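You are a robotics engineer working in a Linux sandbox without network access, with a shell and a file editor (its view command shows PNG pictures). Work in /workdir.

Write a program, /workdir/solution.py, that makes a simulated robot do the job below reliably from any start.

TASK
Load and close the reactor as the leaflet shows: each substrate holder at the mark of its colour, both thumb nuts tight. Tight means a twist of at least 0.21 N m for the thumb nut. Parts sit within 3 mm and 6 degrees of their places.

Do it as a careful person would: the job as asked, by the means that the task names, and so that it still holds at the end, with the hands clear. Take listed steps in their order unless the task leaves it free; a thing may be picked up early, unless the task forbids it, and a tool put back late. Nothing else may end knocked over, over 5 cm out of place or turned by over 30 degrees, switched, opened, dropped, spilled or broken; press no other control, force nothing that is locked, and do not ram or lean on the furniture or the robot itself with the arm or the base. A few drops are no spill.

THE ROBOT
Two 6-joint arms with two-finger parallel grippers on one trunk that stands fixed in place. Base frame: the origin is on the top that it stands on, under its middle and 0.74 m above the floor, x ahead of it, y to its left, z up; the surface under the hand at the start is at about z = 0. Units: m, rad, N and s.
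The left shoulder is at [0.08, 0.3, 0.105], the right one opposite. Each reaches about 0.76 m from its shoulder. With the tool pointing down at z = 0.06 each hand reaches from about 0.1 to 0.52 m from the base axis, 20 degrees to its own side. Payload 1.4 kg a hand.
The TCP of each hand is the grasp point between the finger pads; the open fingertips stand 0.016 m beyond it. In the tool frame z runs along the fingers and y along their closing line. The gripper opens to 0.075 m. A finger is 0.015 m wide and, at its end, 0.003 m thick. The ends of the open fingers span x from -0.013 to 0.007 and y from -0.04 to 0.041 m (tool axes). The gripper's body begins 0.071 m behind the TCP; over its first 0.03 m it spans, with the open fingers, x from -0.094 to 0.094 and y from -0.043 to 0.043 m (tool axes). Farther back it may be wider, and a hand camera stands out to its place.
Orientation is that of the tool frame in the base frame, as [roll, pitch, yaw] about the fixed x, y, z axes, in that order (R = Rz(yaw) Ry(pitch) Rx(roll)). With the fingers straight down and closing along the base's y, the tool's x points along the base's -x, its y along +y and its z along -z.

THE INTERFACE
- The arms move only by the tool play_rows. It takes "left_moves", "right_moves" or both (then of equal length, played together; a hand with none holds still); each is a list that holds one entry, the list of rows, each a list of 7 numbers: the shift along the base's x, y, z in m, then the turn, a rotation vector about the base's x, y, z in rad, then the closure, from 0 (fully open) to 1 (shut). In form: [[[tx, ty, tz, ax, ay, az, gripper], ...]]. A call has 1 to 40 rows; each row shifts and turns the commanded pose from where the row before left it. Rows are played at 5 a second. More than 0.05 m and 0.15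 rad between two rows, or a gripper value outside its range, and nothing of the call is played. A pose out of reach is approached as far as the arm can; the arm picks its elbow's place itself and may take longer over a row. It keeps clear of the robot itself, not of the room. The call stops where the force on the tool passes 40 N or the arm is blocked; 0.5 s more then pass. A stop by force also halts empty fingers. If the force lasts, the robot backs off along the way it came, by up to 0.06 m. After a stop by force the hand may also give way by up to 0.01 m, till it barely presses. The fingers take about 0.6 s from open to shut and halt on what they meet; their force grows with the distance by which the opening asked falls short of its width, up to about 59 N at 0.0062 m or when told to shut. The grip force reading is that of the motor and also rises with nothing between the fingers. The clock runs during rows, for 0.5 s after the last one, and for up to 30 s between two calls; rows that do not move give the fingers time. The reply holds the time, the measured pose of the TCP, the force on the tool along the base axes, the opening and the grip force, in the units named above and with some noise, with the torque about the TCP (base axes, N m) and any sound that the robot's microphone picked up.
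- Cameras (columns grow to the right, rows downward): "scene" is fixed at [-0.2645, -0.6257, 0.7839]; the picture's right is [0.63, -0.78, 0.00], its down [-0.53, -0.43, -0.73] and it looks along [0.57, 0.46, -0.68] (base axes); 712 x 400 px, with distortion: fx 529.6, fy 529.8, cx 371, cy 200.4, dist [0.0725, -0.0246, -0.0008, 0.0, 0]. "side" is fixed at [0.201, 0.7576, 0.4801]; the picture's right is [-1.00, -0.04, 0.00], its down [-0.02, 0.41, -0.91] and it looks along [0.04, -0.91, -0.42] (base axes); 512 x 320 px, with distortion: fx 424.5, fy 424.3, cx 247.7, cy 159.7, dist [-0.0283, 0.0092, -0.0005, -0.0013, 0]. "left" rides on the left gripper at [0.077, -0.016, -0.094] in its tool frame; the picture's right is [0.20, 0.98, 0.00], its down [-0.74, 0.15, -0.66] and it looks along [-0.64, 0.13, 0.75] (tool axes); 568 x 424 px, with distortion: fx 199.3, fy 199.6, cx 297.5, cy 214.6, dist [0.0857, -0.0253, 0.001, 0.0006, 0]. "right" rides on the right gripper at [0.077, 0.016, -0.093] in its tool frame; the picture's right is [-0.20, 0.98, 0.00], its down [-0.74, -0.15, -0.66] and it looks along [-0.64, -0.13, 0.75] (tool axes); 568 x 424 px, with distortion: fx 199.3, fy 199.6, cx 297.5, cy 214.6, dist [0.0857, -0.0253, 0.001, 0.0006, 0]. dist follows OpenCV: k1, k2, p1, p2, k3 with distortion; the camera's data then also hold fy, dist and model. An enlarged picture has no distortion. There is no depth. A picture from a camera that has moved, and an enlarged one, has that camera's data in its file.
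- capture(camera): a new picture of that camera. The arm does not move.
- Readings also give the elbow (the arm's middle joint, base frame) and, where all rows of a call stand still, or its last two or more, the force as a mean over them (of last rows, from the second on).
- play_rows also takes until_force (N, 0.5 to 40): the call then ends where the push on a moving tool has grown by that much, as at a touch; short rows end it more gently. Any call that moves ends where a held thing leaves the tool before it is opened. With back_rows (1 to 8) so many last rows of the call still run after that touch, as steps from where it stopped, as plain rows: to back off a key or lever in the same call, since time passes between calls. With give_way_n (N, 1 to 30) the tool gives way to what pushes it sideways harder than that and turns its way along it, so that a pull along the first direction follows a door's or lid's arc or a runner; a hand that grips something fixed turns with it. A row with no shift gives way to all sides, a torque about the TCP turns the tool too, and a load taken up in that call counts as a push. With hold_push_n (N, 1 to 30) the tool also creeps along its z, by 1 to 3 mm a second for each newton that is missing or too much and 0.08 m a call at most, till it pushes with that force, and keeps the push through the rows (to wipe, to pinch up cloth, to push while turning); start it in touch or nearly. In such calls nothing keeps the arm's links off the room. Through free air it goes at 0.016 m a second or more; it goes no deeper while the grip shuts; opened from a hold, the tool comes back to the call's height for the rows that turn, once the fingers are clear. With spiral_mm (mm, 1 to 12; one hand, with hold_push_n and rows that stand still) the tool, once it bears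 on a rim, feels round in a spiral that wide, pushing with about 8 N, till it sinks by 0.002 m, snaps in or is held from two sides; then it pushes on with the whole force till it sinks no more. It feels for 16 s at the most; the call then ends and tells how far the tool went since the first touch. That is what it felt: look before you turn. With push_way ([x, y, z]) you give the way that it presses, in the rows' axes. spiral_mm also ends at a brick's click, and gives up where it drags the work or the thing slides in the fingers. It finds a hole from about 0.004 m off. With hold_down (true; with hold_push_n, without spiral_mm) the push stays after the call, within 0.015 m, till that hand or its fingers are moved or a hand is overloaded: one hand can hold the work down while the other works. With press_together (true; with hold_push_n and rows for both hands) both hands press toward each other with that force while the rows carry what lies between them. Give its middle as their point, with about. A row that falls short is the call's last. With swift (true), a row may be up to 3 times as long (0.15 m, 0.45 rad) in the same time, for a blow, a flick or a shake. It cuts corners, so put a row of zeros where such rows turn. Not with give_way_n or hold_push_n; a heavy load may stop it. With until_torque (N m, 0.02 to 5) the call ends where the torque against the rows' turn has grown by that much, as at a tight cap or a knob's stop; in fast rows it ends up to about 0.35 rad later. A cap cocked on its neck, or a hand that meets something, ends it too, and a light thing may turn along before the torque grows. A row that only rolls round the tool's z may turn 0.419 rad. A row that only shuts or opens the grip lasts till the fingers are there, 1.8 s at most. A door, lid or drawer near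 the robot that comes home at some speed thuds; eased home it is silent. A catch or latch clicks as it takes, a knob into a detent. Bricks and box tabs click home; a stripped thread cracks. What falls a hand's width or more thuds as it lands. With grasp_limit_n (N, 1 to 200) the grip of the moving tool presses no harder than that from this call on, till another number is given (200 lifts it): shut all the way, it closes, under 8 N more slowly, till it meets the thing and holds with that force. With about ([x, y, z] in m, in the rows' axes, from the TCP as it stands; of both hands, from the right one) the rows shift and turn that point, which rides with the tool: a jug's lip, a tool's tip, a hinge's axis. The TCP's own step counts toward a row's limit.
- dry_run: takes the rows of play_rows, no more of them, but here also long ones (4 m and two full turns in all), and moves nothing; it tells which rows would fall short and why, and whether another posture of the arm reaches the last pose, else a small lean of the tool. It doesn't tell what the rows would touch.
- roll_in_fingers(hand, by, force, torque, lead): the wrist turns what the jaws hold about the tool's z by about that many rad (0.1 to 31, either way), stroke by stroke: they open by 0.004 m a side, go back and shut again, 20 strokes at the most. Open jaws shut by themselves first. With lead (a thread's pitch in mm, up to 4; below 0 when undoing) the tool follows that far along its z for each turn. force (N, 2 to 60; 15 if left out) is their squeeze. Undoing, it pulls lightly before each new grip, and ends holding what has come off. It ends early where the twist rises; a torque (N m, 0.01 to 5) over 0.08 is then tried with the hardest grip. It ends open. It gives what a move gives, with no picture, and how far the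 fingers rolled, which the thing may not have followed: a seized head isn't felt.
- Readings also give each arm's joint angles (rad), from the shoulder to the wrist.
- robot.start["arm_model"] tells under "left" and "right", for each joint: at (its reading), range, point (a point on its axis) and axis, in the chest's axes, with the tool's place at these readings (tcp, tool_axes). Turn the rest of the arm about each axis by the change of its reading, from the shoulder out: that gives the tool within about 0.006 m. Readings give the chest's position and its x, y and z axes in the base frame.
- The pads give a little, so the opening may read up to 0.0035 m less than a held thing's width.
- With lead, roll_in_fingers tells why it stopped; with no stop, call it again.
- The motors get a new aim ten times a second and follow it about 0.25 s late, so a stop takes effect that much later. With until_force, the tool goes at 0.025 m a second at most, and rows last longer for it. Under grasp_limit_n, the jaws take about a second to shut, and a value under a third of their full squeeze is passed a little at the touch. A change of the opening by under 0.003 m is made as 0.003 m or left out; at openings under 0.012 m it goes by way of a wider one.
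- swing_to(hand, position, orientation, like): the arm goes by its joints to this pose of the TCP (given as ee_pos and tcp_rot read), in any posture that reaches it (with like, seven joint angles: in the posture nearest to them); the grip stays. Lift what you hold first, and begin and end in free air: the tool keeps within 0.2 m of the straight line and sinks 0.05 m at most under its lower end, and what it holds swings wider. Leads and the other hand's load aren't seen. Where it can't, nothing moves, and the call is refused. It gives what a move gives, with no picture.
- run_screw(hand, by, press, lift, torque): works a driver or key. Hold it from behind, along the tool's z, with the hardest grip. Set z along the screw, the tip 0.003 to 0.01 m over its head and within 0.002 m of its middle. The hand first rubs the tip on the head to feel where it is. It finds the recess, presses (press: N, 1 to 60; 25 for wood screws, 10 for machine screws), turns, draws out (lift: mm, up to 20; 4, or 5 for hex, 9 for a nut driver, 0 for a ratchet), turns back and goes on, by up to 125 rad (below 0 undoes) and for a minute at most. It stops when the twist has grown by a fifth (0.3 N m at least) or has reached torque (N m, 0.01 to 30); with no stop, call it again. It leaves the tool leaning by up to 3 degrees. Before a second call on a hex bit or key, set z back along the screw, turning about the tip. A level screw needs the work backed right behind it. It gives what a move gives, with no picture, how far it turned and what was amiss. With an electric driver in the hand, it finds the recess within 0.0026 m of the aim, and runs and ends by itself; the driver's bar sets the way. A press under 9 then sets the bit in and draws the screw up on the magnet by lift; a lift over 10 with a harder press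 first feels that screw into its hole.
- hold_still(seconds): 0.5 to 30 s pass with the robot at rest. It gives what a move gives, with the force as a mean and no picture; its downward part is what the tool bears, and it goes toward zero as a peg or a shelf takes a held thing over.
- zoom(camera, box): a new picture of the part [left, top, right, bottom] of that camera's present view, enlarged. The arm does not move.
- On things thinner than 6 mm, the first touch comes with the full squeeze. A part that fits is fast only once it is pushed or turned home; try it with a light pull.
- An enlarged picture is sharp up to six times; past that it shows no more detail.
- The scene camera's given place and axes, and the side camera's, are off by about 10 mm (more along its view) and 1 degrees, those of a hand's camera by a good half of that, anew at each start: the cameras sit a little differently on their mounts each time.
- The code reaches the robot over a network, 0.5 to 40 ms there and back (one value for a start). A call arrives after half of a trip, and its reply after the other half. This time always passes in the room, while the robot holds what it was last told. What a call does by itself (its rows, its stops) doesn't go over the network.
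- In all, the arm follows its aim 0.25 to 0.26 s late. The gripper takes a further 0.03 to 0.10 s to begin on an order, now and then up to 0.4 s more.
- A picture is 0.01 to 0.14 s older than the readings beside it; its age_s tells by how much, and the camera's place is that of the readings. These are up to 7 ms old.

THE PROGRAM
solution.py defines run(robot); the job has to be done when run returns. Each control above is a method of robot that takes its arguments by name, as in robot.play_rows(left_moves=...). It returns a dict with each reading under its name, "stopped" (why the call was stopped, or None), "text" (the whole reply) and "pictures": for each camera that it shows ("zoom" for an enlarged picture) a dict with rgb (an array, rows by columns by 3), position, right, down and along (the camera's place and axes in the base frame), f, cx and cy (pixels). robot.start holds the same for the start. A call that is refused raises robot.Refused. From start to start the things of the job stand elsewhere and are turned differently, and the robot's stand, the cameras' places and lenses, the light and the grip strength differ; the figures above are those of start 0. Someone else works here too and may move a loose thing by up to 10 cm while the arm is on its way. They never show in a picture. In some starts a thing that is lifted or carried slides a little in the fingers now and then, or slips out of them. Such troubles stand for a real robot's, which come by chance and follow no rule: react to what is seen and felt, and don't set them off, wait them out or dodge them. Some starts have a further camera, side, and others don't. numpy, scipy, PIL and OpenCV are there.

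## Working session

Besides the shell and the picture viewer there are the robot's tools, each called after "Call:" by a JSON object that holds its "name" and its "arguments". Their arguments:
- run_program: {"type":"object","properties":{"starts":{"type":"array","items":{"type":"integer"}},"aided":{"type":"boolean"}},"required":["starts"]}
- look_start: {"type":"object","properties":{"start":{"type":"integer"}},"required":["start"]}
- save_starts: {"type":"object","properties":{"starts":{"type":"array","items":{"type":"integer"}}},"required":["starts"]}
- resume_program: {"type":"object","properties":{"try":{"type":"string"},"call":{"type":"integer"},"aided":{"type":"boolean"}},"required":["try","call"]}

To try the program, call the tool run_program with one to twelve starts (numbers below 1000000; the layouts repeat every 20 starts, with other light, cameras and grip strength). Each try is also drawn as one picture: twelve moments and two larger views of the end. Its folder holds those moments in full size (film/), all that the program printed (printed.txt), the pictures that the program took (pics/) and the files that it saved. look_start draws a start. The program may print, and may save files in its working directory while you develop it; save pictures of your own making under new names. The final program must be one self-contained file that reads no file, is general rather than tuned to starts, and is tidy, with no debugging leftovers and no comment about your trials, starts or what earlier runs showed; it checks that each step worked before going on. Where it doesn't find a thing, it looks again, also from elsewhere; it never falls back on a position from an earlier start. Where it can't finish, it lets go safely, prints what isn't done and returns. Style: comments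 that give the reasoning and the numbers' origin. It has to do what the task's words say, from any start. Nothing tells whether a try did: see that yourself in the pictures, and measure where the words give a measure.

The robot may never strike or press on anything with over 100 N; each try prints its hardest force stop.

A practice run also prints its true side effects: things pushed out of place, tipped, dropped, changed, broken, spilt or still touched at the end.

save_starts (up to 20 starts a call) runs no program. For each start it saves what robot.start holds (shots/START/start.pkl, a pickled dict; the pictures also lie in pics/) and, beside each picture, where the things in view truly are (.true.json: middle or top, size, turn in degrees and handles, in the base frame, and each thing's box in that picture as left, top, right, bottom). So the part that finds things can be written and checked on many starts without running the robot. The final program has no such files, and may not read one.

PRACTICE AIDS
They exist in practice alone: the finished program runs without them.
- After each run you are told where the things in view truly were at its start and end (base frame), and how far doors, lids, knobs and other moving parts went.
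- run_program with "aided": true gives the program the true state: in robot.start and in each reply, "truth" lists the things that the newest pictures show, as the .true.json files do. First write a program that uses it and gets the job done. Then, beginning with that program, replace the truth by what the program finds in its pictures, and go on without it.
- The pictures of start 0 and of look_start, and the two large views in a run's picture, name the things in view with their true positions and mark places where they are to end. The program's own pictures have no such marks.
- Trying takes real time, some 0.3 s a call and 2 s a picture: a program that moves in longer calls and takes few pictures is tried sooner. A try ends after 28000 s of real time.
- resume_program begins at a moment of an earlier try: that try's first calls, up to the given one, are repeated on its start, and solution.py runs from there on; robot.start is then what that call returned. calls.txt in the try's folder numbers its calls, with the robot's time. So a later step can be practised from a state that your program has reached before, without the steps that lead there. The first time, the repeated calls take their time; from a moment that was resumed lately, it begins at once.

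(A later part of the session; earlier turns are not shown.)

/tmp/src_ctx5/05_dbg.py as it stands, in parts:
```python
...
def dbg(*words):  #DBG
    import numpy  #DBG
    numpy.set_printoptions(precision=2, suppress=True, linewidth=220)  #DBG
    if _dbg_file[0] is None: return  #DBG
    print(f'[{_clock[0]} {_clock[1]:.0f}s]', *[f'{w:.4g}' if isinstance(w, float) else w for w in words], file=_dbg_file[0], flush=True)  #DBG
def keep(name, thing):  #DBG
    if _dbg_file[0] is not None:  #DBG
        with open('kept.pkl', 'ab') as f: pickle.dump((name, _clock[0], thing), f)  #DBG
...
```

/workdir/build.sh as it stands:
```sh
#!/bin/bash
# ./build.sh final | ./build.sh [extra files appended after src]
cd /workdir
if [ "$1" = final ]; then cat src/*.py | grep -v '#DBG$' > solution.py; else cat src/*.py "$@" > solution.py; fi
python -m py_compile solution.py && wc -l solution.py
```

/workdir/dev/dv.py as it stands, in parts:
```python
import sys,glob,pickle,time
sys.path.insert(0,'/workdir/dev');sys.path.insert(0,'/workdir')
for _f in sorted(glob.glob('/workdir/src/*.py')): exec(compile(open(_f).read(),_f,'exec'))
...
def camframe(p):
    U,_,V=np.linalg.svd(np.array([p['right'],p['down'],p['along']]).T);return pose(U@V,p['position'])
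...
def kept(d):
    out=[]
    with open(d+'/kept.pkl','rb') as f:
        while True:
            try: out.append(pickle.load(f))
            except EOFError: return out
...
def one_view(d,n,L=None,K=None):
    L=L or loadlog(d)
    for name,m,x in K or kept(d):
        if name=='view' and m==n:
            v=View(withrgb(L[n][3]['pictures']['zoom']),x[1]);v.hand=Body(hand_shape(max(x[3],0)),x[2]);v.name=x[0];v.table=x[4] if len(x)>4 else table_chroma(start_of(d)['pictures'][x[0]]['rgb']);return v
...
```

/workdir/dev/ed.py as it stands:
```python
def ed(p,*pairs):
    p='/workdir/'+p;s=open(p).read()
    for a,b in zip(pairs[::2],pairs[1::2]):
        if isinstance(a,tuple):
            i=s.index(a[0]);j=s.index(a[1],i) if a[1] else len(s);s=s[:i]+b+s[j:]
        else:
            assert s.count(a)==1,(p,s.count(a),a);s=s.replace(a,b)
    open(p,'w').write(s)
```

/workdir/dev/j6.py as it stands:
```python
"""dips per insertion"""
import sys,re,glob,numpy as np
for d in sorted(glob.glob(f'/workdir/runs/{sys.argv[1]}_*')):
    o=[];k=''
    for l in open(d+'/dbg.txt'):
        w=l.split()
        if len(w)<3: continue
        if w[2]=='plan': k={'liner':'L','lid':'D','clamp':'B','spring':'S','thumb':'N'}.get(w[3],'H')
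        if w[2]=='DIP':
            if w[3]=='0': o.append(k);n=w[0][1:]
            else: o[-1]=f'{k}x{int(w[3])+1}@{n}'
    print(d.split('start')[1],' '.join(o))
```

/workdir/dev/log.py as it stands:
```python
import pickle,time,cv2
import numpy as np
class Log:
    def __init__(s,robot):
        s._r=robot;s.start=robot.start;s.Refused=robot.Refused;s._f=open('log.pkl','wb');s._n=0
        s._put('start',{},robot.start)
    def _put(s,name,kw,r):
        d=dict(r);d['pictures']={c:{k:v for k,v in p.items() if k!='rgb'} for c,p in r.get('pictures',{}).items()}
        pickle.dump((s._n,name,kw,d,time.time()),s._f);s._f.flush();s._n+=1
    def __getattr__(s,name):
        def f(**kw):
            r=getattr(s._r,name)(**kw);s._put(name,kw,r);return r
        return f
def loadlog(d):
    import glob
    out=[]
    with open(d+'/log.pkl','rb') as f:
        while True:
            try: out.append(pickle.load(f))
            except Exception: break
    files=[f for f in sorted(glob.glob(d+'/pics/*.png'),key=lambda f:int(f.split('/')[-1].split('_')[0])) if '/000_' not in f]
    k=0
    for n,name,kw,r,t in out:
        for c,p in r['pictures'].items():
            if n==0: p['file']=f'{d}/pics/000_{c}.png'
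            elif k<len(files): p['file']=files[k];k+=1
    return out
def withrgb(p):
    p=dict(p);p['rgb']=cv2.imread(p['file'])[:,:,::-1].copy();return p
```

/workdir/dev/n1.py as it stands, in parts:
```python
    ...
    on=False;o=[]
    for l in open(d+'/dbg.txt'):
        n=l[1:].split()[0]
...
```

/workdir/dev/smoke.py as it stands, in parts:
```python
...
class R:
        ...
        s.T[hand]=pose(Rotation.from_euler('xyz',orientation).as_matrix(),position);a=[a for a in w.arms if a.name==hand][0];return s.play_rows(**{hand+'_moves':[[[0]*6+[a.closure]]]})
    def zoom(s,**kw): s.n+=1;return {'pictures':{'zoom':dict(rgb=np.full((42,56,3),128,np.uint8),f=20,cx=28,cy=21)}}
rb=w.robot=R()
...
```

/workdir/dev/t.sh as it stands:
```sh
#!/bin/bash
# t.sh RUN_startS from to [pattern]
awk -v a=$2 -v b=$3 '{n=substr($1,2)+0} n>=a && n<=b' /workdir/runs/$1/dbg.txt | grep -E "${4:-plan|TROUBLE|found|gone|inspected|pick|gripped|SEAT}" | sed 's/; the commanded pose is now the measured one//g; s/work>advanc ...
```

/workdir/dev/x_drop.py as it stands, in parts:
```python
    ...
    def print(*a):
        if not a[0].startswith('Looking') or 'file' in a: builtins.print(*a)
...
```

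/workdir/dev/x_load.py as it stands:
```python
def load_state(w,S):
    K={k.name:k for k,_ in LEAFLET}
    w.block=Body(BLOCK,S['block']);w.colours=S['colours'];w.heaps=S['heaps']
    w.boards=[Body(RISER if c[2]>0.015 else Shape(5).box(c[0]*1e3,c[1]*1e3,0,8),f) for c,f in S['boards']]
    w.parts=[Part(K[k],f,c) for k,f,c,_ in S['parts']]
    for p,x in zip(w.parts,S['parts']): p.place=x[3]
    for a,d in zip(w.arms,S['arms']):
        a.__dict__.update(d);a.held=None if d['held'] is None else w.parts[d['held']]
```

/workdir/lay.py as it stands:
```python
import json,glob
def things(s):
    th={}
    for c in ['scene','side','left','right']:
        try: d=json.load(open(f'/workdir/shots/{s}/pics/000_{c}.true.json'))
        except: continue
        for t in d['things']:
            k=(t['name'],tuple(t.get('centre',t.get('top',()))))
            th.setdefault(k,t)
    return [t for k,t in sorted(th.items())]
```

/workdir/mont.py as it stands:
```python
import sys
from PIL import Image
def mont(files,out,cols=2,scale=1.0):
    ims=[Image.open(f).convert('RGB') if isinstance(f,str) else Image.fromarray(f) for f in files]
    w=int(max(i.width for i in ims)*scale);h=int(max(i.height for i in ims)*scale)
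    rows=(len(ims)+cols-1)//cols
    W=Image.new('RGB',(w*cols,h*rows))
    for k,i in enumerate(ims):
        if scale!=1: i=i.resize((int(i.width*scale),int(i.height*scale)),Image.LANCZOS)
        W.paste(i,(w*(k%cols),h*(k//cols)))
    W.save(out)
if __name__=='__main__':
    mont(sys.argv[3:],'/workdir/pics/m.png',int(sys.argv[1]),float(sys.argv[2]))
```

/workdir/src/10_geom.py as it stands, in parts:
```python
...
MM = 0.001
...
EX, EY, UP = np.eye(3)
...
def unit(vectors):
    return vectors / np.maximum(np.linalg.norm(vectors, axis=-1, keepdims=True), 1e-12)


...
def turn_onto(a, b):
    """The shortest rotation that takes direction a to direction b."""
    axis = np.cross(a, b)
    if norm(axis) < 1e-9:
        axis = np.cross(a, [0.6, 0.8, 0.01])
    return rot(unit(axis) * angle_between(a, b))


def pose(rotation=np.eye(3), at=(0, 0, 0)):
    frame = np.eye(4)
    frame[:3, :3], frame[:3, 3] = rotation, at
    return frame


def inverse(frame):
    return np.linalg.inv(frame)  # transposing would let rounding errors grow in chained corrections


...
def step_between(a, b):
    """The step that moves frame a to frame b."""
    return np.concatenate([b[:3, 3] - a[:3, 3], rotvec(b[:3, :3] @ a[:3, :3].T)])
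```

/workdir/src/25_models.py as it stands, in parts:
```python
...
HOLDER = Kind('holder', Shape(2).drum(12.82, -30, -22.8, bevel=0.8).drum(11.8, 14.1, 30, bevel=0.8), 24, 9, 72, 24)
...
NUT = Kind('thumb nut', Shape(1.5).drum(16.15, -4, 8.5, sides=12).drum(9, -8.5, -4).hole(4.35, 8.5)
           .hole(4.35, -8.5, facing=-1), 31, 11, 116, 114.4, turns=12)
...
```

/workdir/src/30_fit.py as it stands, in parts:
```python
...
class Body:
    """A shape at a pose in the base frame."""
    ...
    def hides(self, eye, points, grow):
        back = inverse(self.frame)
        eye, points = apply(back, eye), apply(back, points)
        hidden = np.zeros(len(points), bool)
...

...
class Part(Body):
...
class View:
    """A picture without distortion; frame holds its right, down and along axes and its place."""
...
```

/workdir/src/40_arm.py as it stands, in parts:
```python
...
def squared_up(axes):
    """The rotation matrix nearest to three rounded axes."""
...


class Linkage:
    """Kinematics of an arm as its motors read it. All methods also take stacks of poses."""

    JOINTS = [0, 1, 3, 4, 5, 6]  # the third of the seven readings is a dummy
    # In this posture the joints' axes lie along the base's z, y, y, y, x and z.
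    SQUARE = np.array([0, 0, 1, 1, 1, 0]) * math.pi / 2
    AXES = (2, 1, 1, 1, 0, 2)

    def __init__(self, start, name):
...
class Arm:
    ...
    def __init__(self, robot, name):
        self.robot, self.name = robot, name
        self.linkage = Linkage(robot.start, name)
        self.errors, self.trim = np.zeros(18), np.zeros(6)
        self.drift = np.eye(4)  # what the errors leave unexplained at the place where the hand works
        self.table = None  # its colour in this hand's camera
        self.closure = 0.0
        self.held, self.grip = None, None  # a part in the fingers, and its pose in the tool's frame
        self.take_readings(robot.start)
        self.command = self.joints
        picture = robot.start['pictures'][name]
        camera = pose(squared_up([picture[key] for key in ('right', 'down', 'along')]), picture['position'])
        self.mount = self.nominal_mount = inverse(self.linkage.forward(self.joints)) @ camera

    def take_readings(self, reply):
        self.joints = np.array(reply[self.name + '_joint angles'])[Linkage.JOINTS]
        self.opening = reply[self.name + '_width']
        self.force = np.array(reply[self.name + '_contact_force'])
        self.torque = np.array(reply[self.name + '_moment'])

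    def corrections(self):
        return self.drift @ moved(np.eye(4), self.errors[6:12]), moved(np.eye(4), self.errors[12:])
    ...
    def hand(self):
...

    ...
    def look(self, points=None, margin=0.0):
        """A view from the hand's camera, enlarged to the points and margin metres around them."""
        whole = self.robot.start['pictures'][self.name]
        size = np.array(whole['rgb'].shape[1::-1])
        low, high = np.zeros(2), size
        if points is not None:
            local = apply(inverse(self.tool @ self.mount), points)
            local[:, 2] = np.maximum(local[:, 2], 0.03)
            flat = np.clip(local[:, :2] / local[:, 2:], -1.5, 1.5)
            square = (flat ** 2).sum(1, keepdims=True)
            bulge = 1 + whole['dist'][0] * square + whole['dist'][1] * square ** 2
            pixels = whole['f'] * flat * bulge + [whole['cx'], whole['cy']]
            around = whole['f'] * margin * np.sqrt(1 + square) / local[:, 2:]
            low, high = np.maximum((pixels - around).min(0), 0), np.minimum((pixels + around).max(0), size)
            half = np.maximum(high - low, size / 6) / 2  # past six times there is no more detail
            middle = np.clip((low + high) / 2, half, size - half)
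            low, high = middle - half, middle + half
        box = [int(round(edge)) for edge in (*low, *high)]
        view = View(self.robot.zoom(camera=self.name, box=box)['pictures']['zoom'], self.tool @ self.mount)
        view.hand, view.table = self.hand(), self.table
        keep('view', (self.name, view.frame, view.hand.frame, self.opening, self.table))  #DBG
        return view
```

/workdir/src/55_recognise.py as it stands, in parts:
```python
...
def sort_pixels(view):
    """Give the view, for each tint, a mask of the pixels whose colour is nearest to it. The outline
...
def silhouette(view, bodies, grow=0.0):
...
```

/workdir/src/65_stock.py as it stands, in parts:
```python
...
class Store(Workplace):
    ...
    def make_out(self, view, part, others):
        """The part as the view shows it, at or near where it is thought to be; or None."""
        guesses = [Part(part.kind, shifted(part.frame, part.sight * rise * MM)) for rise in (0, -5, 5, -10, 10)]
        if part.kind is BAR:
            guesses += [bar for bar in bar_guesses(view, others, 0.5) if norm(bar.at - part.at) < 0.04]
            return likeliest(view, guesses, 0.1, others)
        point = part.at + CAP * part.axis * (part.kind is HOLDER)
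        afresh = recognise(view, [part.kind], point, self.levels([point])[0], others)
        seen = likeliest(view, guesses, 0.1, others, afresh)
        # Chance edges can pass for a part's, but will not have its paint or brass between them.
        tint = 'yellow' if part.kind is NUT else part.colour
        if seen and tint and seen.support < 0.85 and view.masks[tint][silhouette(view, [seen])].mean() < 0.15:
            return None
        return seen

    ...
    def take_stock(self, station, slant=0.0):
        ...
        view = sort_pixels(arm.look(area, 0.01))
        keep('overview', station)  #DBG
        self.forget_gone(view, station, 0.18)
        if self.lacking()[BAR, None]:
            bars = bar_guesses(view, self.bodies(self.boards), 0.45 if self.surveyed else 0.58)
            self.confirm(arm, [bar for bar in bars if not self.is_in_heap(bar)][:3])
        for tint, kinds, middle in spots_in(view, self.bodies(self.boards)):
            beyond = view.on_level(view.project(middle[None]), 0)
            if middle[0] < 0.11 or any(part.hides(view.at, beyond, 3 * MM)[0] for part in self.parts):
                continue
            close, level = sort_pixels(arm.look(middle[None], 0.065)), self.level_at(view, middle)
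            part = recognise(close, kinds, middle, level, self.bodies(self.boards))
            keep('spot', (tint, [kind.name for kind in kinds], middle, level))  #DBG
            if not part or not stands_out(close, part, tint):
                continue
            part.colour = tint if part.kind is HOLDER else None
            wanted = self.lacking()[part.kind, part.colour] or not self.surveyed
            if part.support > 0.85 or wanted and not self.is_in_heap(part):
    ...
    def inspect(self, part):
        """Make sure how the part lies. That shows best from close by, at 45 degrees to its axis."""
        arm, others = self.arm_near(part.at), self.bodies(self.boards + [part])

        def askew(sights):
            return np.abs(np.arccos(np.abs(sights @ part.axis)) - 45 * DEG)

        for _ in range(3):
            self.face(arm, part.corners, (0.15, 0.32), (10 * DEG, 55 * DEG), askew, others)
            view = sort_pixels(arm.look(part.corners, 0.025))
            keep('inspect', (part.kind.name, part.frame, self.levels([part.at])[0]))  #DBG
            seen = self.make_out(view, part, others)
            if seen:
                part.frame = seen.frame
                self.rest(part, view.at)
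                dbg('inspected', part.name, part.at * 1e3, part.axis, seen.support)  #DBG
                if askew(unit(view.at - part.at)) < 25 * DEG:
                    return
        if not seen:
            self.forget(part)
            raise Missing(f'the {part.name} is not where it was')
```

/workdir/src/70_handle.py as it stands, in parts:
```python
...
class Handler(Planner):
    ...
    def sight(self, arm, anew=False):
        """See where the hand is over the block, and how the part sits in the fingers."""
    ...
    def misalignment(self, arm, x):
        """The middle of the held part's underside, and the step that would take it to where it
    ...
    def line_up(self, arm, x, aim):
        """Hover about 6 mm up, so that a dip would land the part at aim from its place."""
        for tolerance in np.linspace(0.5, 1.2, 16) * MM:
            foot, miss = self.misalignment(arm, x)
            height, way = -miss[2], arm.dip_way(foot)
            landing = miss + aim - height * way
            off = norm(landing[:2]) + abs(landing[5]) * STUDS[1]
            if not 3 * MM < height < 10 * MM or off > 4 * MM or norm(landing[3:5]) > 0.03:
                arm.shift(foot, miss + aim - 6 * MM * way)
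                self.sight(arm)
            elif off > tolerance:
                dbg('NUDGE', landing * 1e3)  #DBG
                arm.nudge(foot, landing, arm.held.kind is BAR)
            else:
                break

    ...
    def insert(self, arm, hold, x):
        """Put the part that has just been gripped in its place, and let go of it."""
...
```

```bash
cd /workdir; cat > dev/n3.py <<'E'
import sys;sys.path.insert(0,'/workdir/dev')
from dv import *
import multiprocessing,re
def one(d):
    rows=[l for l in open(d+'/dbg.txt') if 'inspected' in l and float(l.split()[-1])<0.87 and ('holder' in l or 'nut' in l)]
    if not rows: return ''
    L=loadlog(d);K=kept(d);o=[]
    for l in rows:
        n=int(l[1:].split()[0]);at,ax=[np.array(x.split(']')[0].split(),float) for x in l.split('[')[2:4]];t=l.split()[3].replace('thumb','yellow')
        v=sort_pixels(one_view(d,n,L,K));p=Part(NUT if t=='yellow' else HOLDER,pose(turn_onto(UP,unit(ax)),at*MM))
        o.append('%d%s:%.2f'%(n,t[0],v.masks[t][silhouette(v,[p])].mean()))
    return d.split('start')[1]+' '+' '.join(o)+' | '
print(''.join(multiprocessing.Pool(2).map(one,sorted(glob.glob('runs/03[013]_*')),1)))
E
python dev/n3.py
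```

```text
62 351g:0.59 | 63 275b:0.55 392g:0.60 | 65 423g:0.62 | 67 444g:0.35 | 68 390o:0.68 436g:0.55 | 70 402o:0.63 450g:0.54 468g:0.54 | 73 287b:0.58 368g:0.63 | 75 325o:0.64 | 76 433g:0.31 453g:0.61 476g:0.62 | 77 414o:0.69 | 81 506o:0.56 531o:0.65 606g:0.63 | 82 353g:0.57 1375y:0.95 1411y:0.94 1419y:0.94 1423y:0.94 1427y:0.94 | 84 519o:0.39 537o:0.50 570o:0.62 661g:0.55 702g:0.36 | 86 402o:0.50 446g:0.63 548g:0.56 | 87 640g:0.33 | 89 370b:0.61 462g:0.55 | 93 508g:0.64 | 94 1518b:0.43 1563b:0.36 1596b:0.52 1630b:0.54 2345g:0.58 | 96 457g:0.31 475g:0.29 497g:0.60 | 98 347b:0.55 | 99 525o:0.58 627g:0.30 634g:0.24 655g:0.24 687g:0.59 | 100 460g:0.56 978y:0.97 994y:0.97 | 103 291b:0.56 409g:0.51 | 108 264b:0.57 303o:0.65 328o:0.65 367g:0.60 | 110 443g:0.56 461g:0.57 1096y:0.97 1100y:0.98 1104y:0.98 1108y:0.97 1112y:0.89 1116y:0.96 1120y:0.95 1128y:0.92 1132y:0.97 1136y:0.97 1140y:0.97 | 111 323o:0.68 366g:0.58 | 113 341o:0.70 394g:0.59 1016y:0.00 1018y:0.00 1137y:0.00 1139y:0.00 | 115 317o:0.68 361g:0.54 | 116 386g:0.27 405g:0.24 424g:0.61 | 118 334b:0.54 430g:0.58 | 
```

```bash
cd /workdir && sed -i 's/silhouette(view, \[seen\])\].mean() < 0.15/silhouette(view, [seen])].mean() < 0.1/' src/65_stock.py; python dev/j6.py 033 | cut -c1-330; grep -h SEAT runs/033_*/dbg.txt | awk '{k=$4; if($5=="holder")k="holder"; for(i=4;i<9;i++) if($i ~ /^[0-9.]+$/){print k,$i,$(i+1);break}}' | awk '{n[$1]++; if($2<0.65||$3>1.6||$3<-1.6) s[$1]=s[$1]" "sprintf("%.2f/%.1f",$2,$3)} END{for(k in n)print k,n[k],s[k]}'; W=170 dev/t.sh 033_start100 286 305;  W=170 dev/t.sh 033_start108 300 330
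```

```text
100 L L L H H H D D D B S S N N
101 L L L H H H D D D B S S Nx3@861 N
103 L L L H H H D D D B S S Nx2@745 N
107 L L L H H H D D D Bx2@608 S S N N
108 L L L H H H D D D B S S Nx3@712 Nx2@861
110 L L L H H H D D D B S S N Nx6@930
111 L L L H H H D D D B S S N N
113 L L Lx2@273 H H H D D D B S S Nx2@777 N
115 L L L H H H D D D B S S Nx4@737 N
116 L L L H H H D D D B S S Nx2@812 N
117 L L L H H H D D D Bx5@641 S S Nx2@873 N
118 Lx2@148 L L H H H D D D Bx2@657 S S N N
lid 36 
liner 36 
thumb 93  0.50/0.0 0.50/0.0 0.50/0.0 0.50/0.0 0.50/0.0 0.50/0.0 0.50/0.0 0.90/3.5 0.50/0.0 0.50/0.0 0.50/0.0 0.50/0.0 0.50/0.0 0.50/0.0 0.50/0.0 0.50/0.0 0.50/0.0 0.50/0.0 0.50/0.0 0.50/0.0 0.95/-1.6 0.94/1.9 0.95/1.7 0.95/1.7 0.94/2.4 0.50/0.0
holder 36  0.96/-1.7 0.96/2.1 0.96/2.0 0.92/1.9
spring 25  0.63/-0.1 0.92/2.4 0.96/-2.0 0.58/0.1 0.63/1.7 0.63/0.1 0.65/-0.3 0.90/1.7 0.50/0.0 0.94/-1.7 0.56/-0.1
clamp 12  0.84/1.8
[286 601s] gone [('liner', ([ 0.19, -0.04, 0.03]))]
[286 601s] TROUBLE the liner has been moved move_part>pick
[292 609s] found liner [116.68 -96.2 24.72] [ 0. -0. 1.] 0.8902
[294 630s] inspected liner [115.59 -99.55 26.05] [-0. -0. 1.] 0.9355
[294 630s] plan liner right cost 0.7167 end 0 lean 5 None
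[294 630s] TROUBLE no clear way for the right arm move_part>pick>approach>go_to_first
[298 637s] inspected liner [115.17 -98. 26.03] [-0. -0. 1.] 0.9353
[298 637s] plan liner right cost 4.732 end 0 lean 5 None
[298 637s] TROUBLE no clear way for the right arm move_part>pick>approach>go_to_first
[302 645s] inspected liner [113.6 -99.87 26.06] [-0. -0. 1.] 0.9498
[302 645s] plan liner right cost 5.473 end 0 lean 25 None
[305 654s] pick liner 0.9443 [ 1.69 2.3 0.32 -2.65 4.89 0.63]
[301 544s] SEAT blue holder 0.9794 0.3359 [ -0.46 -0.42 0.34 11.98 -11.86 -12.95]
[303 549s] inspected orange holder [204.18 150.48 12.13] [-1. 0.04 -0.02] 0.8542
[303 549s] plan orange holder left cost 6.483 end 0 lean 60 (([0.18, 0.02, 0.03]), ([0., 0., 1.]))
[306 560s] pick orange holder 0.869 [-0.58 0.63 1.75 0.11 2.74 0.54]
[308 562s] pick orange holder 0.9405 [-0.73 -0.17 0.35 0.16 3.97 -2.91]
[311 567s] gripped 0.022 [ 0.29 -1. -0.5 3.57 1.39 0.06]
[312 570s] TROUBLE no clear way for the left arm move_part>set_down>go_to_first
[328 607s] inspected orange holder [201.95 138.25 30.04] [0. 0. 1.] 0.804
[328 607s] plan orange holder left cost 1.446 end 0 lean 15 None
```

```bash
cd /workdir && python - <<'E'
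import sys;sys.path.insert(0,'dev')
from ed import ed
ed('src/65_stock.py',"            if middle[0] < 0.11 or any(part.hides(view.at, beyond, 3 * MM)[0] for part in self.parts):\n",
"""            at_robot = middle[0] < (0.04 if self.surveyed else 0.11)  # only a lost part gets between the arms' feet
            if at_robot or any(part.hides(view.at, beyond, 3 * MM)[0] for part in self.parts):
""")
E
cat > dev/n4.py <<'E'
import sys,numpy as np
for a in sys.argv[1:]:
    d,lo,hi=a.split(':');o=[]
    for l in open(f'runs/{d}/dbg.txt'):
        if l[0]!='[' or not int(lo)<=int(l[1:].split()[0])<=int(hi): continue
        w=l.split();V=[np.array(x.split(']')[0].split(),float) for x in l.split('[')[2:4]] if w[2] in('miss','watch','bearings','steer','grip') else 0
        f=lambda v:','.join('%.1f'%x for x in v)
        if w[2]=='DIP': o.append('\n  '+w[0]+'DIP')
        elif w[2]=='miss':
            s='M('+f(V[0][:3])+')'
            if not o or o[-1]!=s:o.append(s)
        elif w[2]=='watch': o.append('w%.2f('%float(w[3])+f(V[0][:3])+')')
        elif w[2]=='NUDGE': o.append('n')
    print(d,' '.join(o))
E
python dev/n4.py 033_start110:920:1010 033_start115:730:830 033_start108:705:750
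```

```text
033_start110 w0.82(0.4,-0.1,-0.6) M(-0.4,1.6,-15.1) w0.74(0.7,-0.1,-1.0) M(0.1,1.4,-4.2) n M(0.8,-0.0,-4.2) n M(0.1,-0.1,-4.2) 
  [930DIP w0.72(1.1,-0.8,-0.8) M(-1.6,0.6,2.5) w0.76(1.2,-0.7,-0.9) M(-1.8,0.6,2.6) w0.74(1.3,-0.8,-1.2) M(-1.9,0.7,2.9) w0.75(1.5,-0.8,-1.4) M(-2.1,0.6,3.0) w0.77(1.6,-0.7,-1.6) M(-0.6,0.8,-5.2) n M(1.8,-0.2,-4.7) n M(0.2,-2.1,-4.7) n M(1.1,0.6,-5.5) n M(-0.1,-0.0,-4.7) 
  [955DIP w0.81(1.9,-0.3,-1.6) M(-0.9,-0.5,0.3) w0.71(1.7,0.4,-1.4) M(0.4,-1.9,1.7) w0.70(1.8,0.4,-1.5) M(0.4,-1.9,1.8) w0.77(2.2,-0.0,-2.2) w0.76(-0.3,-0.8,-0.6) M(3.0,-0.4,-3.5) n M(0.6,-0.3,-2.8) w0.82(0.0,-1.2,-0.5) M(-0.2,0.3,-7.3) n M(0.3,1.2,-7.8) n M(1.9,-0.3,-7.8) n M(-0.3,-0.6,-8.3) n M(-0.4,0.2,-8.3) n M(1.4,0.4,-9.1) 
  [988DIP w0.78(1.5,-0.9,-1.1) M(-1.6,1.1,2.1) w0.72(1.5,-0.9,-1.0) M(-1.7,1.0,2.1) w0.68(1.6,-0.8,-1.1) M(-1.7,0.9,2.1) w0.73(1.3,-0.3,-1.1) M(1.9,0.9,-5.7) n M(0.8,-1.0,-5.1) n M(-1.1,-0.9,-4.8) n M(0.3,-1.1,-5.1) 
  [1008DIP
033_start115 w0.89(-0.0,0.3,0.2) M(2.0,0.0,-5.5) n M(-0.3,-2.0,-3.9) n M(1.9,2.4,-2.5) w0.89(0.0,0.2,0.3) M(2.4,1.3,-3.0) n M(-0.1,-0.4,-3.3) 
  [737DIP w0.91(1.4,-0.8,0.6) M(-1.4,0.3,0.9) w0.89(1.5,0.1,0.9) M(-1.4,-0.7,0.5) w0.90(1.5,0.1,0.9) M(-1.4,-0.7,0.4) w0.90(1.6,-0.7,0.9) M(-1.2,0.4,-2.2) w0.90(1.8,-0.5,0.8) M(0.1,2.6,-4.9) n M(-0.2,-0.3,-5.0) 
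  [759DIP w0.90(1.4,0.5,0.8) M(-1.8,-0.6,0.5) w0.92(1.4,0.5,0.8) M(-1.9,-0.6,0.5) w0.95(1.3,0.4,1.0) M(-1.9,-0.7,0.4) w0.90(1.5,0.4,0.9) w0.97(0.2,0.7,0.5) M(-0.1,-0.4,-6.1) n M(0.9,0.6,-6.4) 
  [786DIP w0.96(-0.1,0.3,0.8) M(1.0,1.5,-0.2) w0.97(-0.3,0.1,0.8) M(1.1,1.6,-0.2) w0.95(-0.3,0.2,1.0) M(1.0,1.3,-0.2) w0.95(-0.3,0.2,1.0) M(1.0,0.8,-0.3) w0.97(-0.3,0.1,1.0) M(1.1,1.2,-2.4) w0.96(-0.2,0.5,0.9) M(-1.4,-3.3,-5.5) n M(0.8,0.7,-3.1) n M(-0.2,-0.5,-1.2) w0.95(-0.3,0.2,1.0) M(-0.3,2.1,-4.0) n M(-0.9,0.1,-2.1) w0.95(-0.4,0.1,1.1) M(0.1,0.3,-2.3) w0.96(-0.3,0.2,1.2) M(-0.6,-1.1,-5.1) 
  [828DIP
033_start108 w0.92(0.5,-0.1,0.5) M(-4.6,-2.9,-17.9) w0.92(0.7,0.1,0.4) M(-1.2,-0.3,-6.5) n M(-0.6,-0.7,-6.4) n M(1.0,0.9,-6.4) n M(-0.0,0.1,-6.4) 
  [712DIP w0.90(0.6,1.0,0.1) M(-0.5,-1.2,1.2) w0.90(1.0,0.7,-0.3) M(-0.9,-0.9,1.6) w0.88(1.4,0.5,-0.7) M(-1.3,-0.8,1.9) w0.87(1.6,0.8,-0.7) M(-0.0,0.1,-5.7) 
  [729DIP w0.81(1.9,1.7,-0.5) M(-1.5,-2.2,1.4) w0.83(2.3,1.3,-0.7) w0.92(-0.3,-0.1,-0.0) M(1.7,1.4,-2.8) w0.92(-0.3,-0.2,0.0) M(1.8,2.7,-4.9) n M(-0.6,0.6,-4.9) n M(0.1,0.6,-4.8) 
  [749DIP
```

```bash
cd /workdir; python - <<'E'
import sys;sys.path.insert(0,'dev')
from dv import *
for d,lo,hi in(('033_start110',918,975),('033_start115',725,775),('033_start108',700,740)):
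    L=loadlog('runs/'+d);q0=None;print(d)
    for n in range(lo,hi):
        _,name,kw,r,t=L[n]
        if 'left_joint angles' in r and name!='zoom':
            q=np.array(r['left_joint angles'])[[0,1,3,4,5,6]];p=np.array(r['left_ee_pos'])
            if q0 is None or 'left_moves' in kw: q0,p0=q,p;c0=None;print(n,'moved' if 'left_moves' in kw else '')
        if name=='zoom' and kw['camera']=='left' and q0 is not None:
            c=camframe(r['pictures']['zoom']);c0=c if c0 is None else c0
            print(n,((q-q0)*1e3).round().astype(int),((p-p0)*1e3).round(1),(step_between(c0,c)*1e3).round(1))
print([k for k in L[n][3]],L[n][1]);print([ (list(x[3]),x[3]['text'][:200]) for x in L if x[1]=='zoom'][0])
E
```

```text
033_start110
919 moved
920 [0 0 0 0 0 0] [0. 0. 0.] [0. 0. 0. 0. 0. 0.]
921 [0 0 0 0 0 0] [0. 0. 0.] [ 0.  0.  0. -0.  0. -0.]
924 [0 0 0 0 0 0] [0. 0. 0.] [ 0.1  0.   0.  -0.   0.  -0.4]
928 [ 0  0 -2  0 -2 -2] [ 0.  -0.2  0.1] [ 0.1 -0.2  0.  -0.3 -0.2 -0.6]
934 [ 1  1 -2  0 -2 -2] [-0.1 -0.9  0.4] [ 0.2 -0.8  0.5 -1.7 -1.  -1.5]
938 [ 1  1 -4  0 -2 -2] [-0.2 -1.   0.4] [ 0.2 -1.   0.5 -1.9 -1.1 -1.8]
942 [ 1  1 -4 -2 -2 -2] [-0.2 -1.1  0.5] [ 0.2 -1.1  0.6 -2.1 -1.2 -2. ]
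947 [ 1  1 -4 -2 -2 -2] [-0.2 -1.3  0.6] [ 0.2 -1.3  0.6 -2.5 -1.4 -2.4]
951 [ 1  1 -4 -2 -2 -2] [-0.2 -1.4  0.6] [ 0.3 -1.3  0.5 -2.5 -1.7 -2.4]
959 [ 1  3 -5 -2 -2 -2] [ 0.  -1.5  0.6] [ 0.5 -1.7  0.6 -3.3 -2.2 -2.8]
963 [ 1  3 -5 -2 -2 -2] [ 0.  -1.6  0.6] [ 0.5 -1.8  0.6 -3.4 -2.2 -2.9]
967 [ 3  3 -5 -2 -2 -2] [ 0.  -1.6  0.6] [ 0.5 -2.   0.6 -3.5 -2.1 -3.4]
972 [ 3  3 -5 -2 -2 -2] [-0.1 -2.   0.7] [ 0.5 -2.1  0.6 -3.7 -2.1 -3.6]
973 moved
974 [0 0 0 0 0 0] [0. 0. 0.] [0. 0. 0. 0. 0. 0.]
033_start115
727 
730 [0 0 0 0 0 0] [0. 0. 0.] [0. 0. 0. 0. 0. 0.]
736 [ 0  0  2  0  0 -1] [-0.2 -0.4 -0.3] [-0.2 -0.2 -0.3 -0.4  1.3 -0.6]
741 [ 0  1  2  0  0 -1] [-0.3 -0.5 -0.4] [-0.3 -0.2 -0.4 -0.6  2.  -0.8]
745 [ 1  1  2  0 -1 -1] [-0.4 -0.5 -0.5] [-0.3 -0.3 -0.5 -0.7  2.3 -1. ]
749 [ 1  1  2  0 -1 -1] [-0.4 -0.5 -0.6] [-0.3 -0.3 -0.5 -0.8  2.6 -1. ]
754 [ 1  1  4  0 -1 -1] [-0.5 -0.6 -0.7] [-0.4 -0.3 -0.6 -0.9  3.1 -1.3]
758 [ 1  1  4  0 -1 -1] [-0.6 -0.6 -0.7] [-0.4 -0.3 -0.5 -0.9  3.4 -1. ]
763 [ 1  1  4  0 -1 -1] [-0.6 -0.7 -0.8] [-0.4 -0.4 -0.6 -1.1  3.8 -1.2]
767 [ 1  1  4  0 -1 -1] [-0.8 -0.4 -0.8] [-0.4 -0.4 -0.7 -1.2  4.  -1.2]
771 [ 1  1  4  0 -1 -1] [-0.8 -0.4 -0.8] [-0.4 -0.4 -0.7 -1.3  4.2 -1.4]
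033_start108
700 moved
701 [0 0 0 0 0 0] [0. 0. 0.] [0. 0. 0. 0. 0. 0.]
702 [0 0 0 0 0 0] [0. 0. 0.] [0. 0. 0. 0. 0. 0.]
705 [0 0 0 0 0 0] [0. 0. 0.] [ 0.  -0.1  0.1 -0.1 -0.1 -0.1]
709 [0 0 0 0 0 0] [-0.1 -0.1  0.1] [-0.1 -0.1  0.1 -0.4 -0.1 -0.3]
716 [ 2  0 -2  0  0  0] [-0.2 -0.4  0.4] [-0.2 -0.4  0.3 -1.5 -0.4 -1.3]
720 [ 2  0 -2  0  0  0] [-0.3 -0.5  0.4] [-0.2 -0.4  0.3 -1.7 -0.4 -1.4]
724 [ 2  0 -2  0  0  0] [-0.3 -0.5  0.5] [-0.2 -0.5  0.2 -2.2 -0.6 -1.7]
729 [ 2  2 -2 -2  0  0] [-0.3 -0.7  0.5] [-0.2 -0.6  0.3 -2.6 -0.6 -2. ]
733 [ 2  2 -2 -2  0  0] [-0.3 -0.8  0.5] [-0.2 -0.7  0.3 -2.8 -0.6 -2.2]
737 [ 2  2 -2 -2  0  0] [-0.4 -0.9  0.6] [-0.2 -0.7  0.3 -3.  -0.7 -2.2]
738 moved
739 [0 0 0 0 0 0] [0. 0. 0.] [0. 0. 0. 0. 0. 0.]
['stopped', 'text', '2.68 times; it has an f, cx and cy of its own', 'pictures'] zoom
(['stopped', 'text', '1.79 times; it has an f, cx and cy of its own', 'pictures'], '1.79 times; it has an f, cx and cy of its own')
```

```bash
cd /workdir && python - <<'E'
import sys;sys.path.insert(0,'dev')
from ed import ed
ed('src/40_arm.py',
"class Linkage:",
'''def camera_pose(picture):
    """Where the motors put the camera that took the picture."""
    return pose(squared_up([picture[key] for key in ('right', 'down', 'along')]), picture['position'])


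class Linkage:''',
("        picture = robot.start['pictures'][name]\n","        self.mount = self.nominal_mount"),
"        camera = camera_pose(robot.start['pictures'][name])\n",
"        self.torque = np.array(reply[self.name + '_moment'])\n",
"        self.torque = np.array(reply[self.name + '_moment'])\n        self.first_picture = None  # since these readings\n",
("        view = View(self.robot.zoom(","        keep('view'"),
'''        picture = self.robot.zoom(camera=self.name, box=box)['pictures']['zoom']
        # An arm at rest creeps by a millimetre or two a minute, which shows in its camera's given place.
        self.first_picture = self.first_picture or picture
        view = View(picture, self.tool @ self.mount @ inverse(camera_pose(self.first_picture)) @ camera_pose(picture))
        view.hand, view.table = Body(self.hand().shape, view.frame @ inverse(self.mount)), self.table
''')
ed('src/70_handle.py',"        self.sight(arm)\n        self.misalignment(arm, x)  #DBG\n        return depth","        self.sight(arm)\n        return depth")
ed('dev/smoke.py',"f=20,cx=28,cy=21)","f=20,cx=28,cy=21,right=EX,down=EY,along=UP,position=UP)")
E
python - <<'E'
import sys;sys.path.insert(0,'/workdir/dev')
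from dv import *
# how much do consecutive pictures without a move differ?
for d in ('033_start110','033_start101'):
    L=loadlog('/workdir/runs/'+d);first={};D=[];n0={}
    for n,name,kw,r,t in L[1:]:
        if name=='zoom':
            c=camframe(r['pictures']['zoom']);h=kw['camera']
            if h in first and n-n0[h]==1: D.append(step_between(first[h],c)*1e3)
            elif h not in first: first[h]=c;n0[h]=n
        else:
            for h in('left','right'):
                if h+'_moves' in kw or kw.get('hand')==h: first.pop(h,None)
    D=np.array(D);print(len(D),D.std(0),abs(D).max(0))
print(r['pictures'] or L[-3][3]['pictures'] or [x for x in L if x[1]=='zoom'][-1][3]['pictures'])
E
python dev/n4.py 033_start117:620:720; grep -n "#DBG$" src/*.py | grep -v "dbg(\|keep(\|05_dbg" | cut -c1-170
```

```text
175 [0.04 0.04 0.04 0.12 0.13 0.09] [0.2  0.1  0.2  1.18 1.04 0.47]
182 [0.07 0.07 0.06 0.08 0.11 0.2 ] [0.5  0.6  0.7  0.68 0.73 1.85]
{'zoom': {'position': array([ 0.26, -0.07,  0.24]), 'right': array([-0.56,  0.81, -0.16]), 'down': array([0.38, 0.42, 0.82]), 'along': array([ 0.74,  0.4 , -0.54]), 'f': 1069.1, 'cx': 294.4, 'cy': 488.2, 'age_s': 0.031, 'file': '/workdir/runs/033_start101/pics/1312_zoom.png'}}
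033_start117 M(-15.1,284.1,95.9) w0.91(3.6,4.2,0.4) M(-4.1,-3.4,-14.3) w0.90(0.1,0.1,-1.5) M(-0.7,0.1,-5.0) n M(1.1,-0.2,-4.2) n M(0.9,-0.3,-4.0) n M(1.4,-0.5,-3.4) n M(0.1,-0.1,-3.2) 
  [641DIP w0.91(0.4,-0.3,0.5) M(1.1,-0.1,1.6) w0.90(-0.5,1.6,-0.5) M(0.9,-1.8,2.5) w0.87(0.0,0.1,-1.1) M(2.3,-0.5,-0.6) w0.91(0.3,-0.3,0.2) M(2.8,-0.9,-5.0) n M(0.1,-0.5,-4.7) n M(0.1,1.7,-4.4) n M(0.9,-0.0,-4.8) n M(1.6,0.7,-4.3) n M(0.2,1.1,-4.6) n M(0.4,0.5,-4.6) 
  [659DIP w0.91(-0.1,1.8,-0.4) M(0.2,-1.2,3.0) w0.91(0.8,-0.9,0.9) M(0.4,-0.3,3.2) w0.84(-0.0,-1.1,-1.5) w0.91(-1.5,-2.4,2.7) M(3.7,4.0,-4.8) w0.92(-0.4,1.0,0.0) M(2.9,0.5,-4.8) n M(0.4,1.1,-4.6) n M(0.7,1.1,-4.6) n M(0.8,0.5,-4.9) 
  [679DIP w0.92(-0.7,0.1,-0.1) M(1.8,-1.0,3.7) w0.93(-0.3,-0.0,-0.9) M(1.4,-0.0,-5.0) n M(0.5,-1.1,-5.3) n M(0.2,0.7,-5.1) n M(-0.1,0.2,-5.5) n M(0.5,-0.8,-6.3) w0.91(0.3,-0.6,-0.1) M(1.5,2.5,-5.8) n M(-0.6,0.3,-6.4) n M(0.5,-0.8,-6.7) 
  [694DIP w0.92(-0.8,0.9,-0.3) M(1.0,-1.6,5.0) w0.92(-0.1,0.5,-0.6) w0.92(1.5,-0.7,2.0) M(-0.7,-0.9,-7.6) n M(0.6,0.5,-7.3) n M(0.4,2.0,-7.0) n M(0.7,0.6,-7.1) n M(-0.9,-0.7,-7.2) n M(0.8,0.9,-6.9) n M(-0.2,2.0,-6.9) n M(0.7,2.1,-6.5) n M(0.7,0.3,-6.8) n M(-0.8,1.4,-6.5) n M(0.3,1.5,-6.5) n M(3.2,0.2,-6.9) n M(0.9,2.2,-6.4) n M(-0.6,1.4,-6.6) 
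  [718DIP
src/55_recognise.py:196:    view.guesses = guesses  #DBG
src/65_stock.py:108:        view.guesses = guesses  #DBG
src/68_plan.py:136:        self.last_plan = totals.min(), end, LEANS[lean] / DEG  #DBG
src/70_handle.py:94:        close.correction = correction  #DBG
src/70_handle.py:317:            if score > best[0]: self.seat_guess = guess.frame  #DBG
src/80_job.py:68:        snapshot(self)  #DBG
src/80_job.py:122:            if _clock[1] > 3300: raise Hopeless('time cap')  #DBG
src/80_job.py:151:    robot = Log(robot)  #DBG
```

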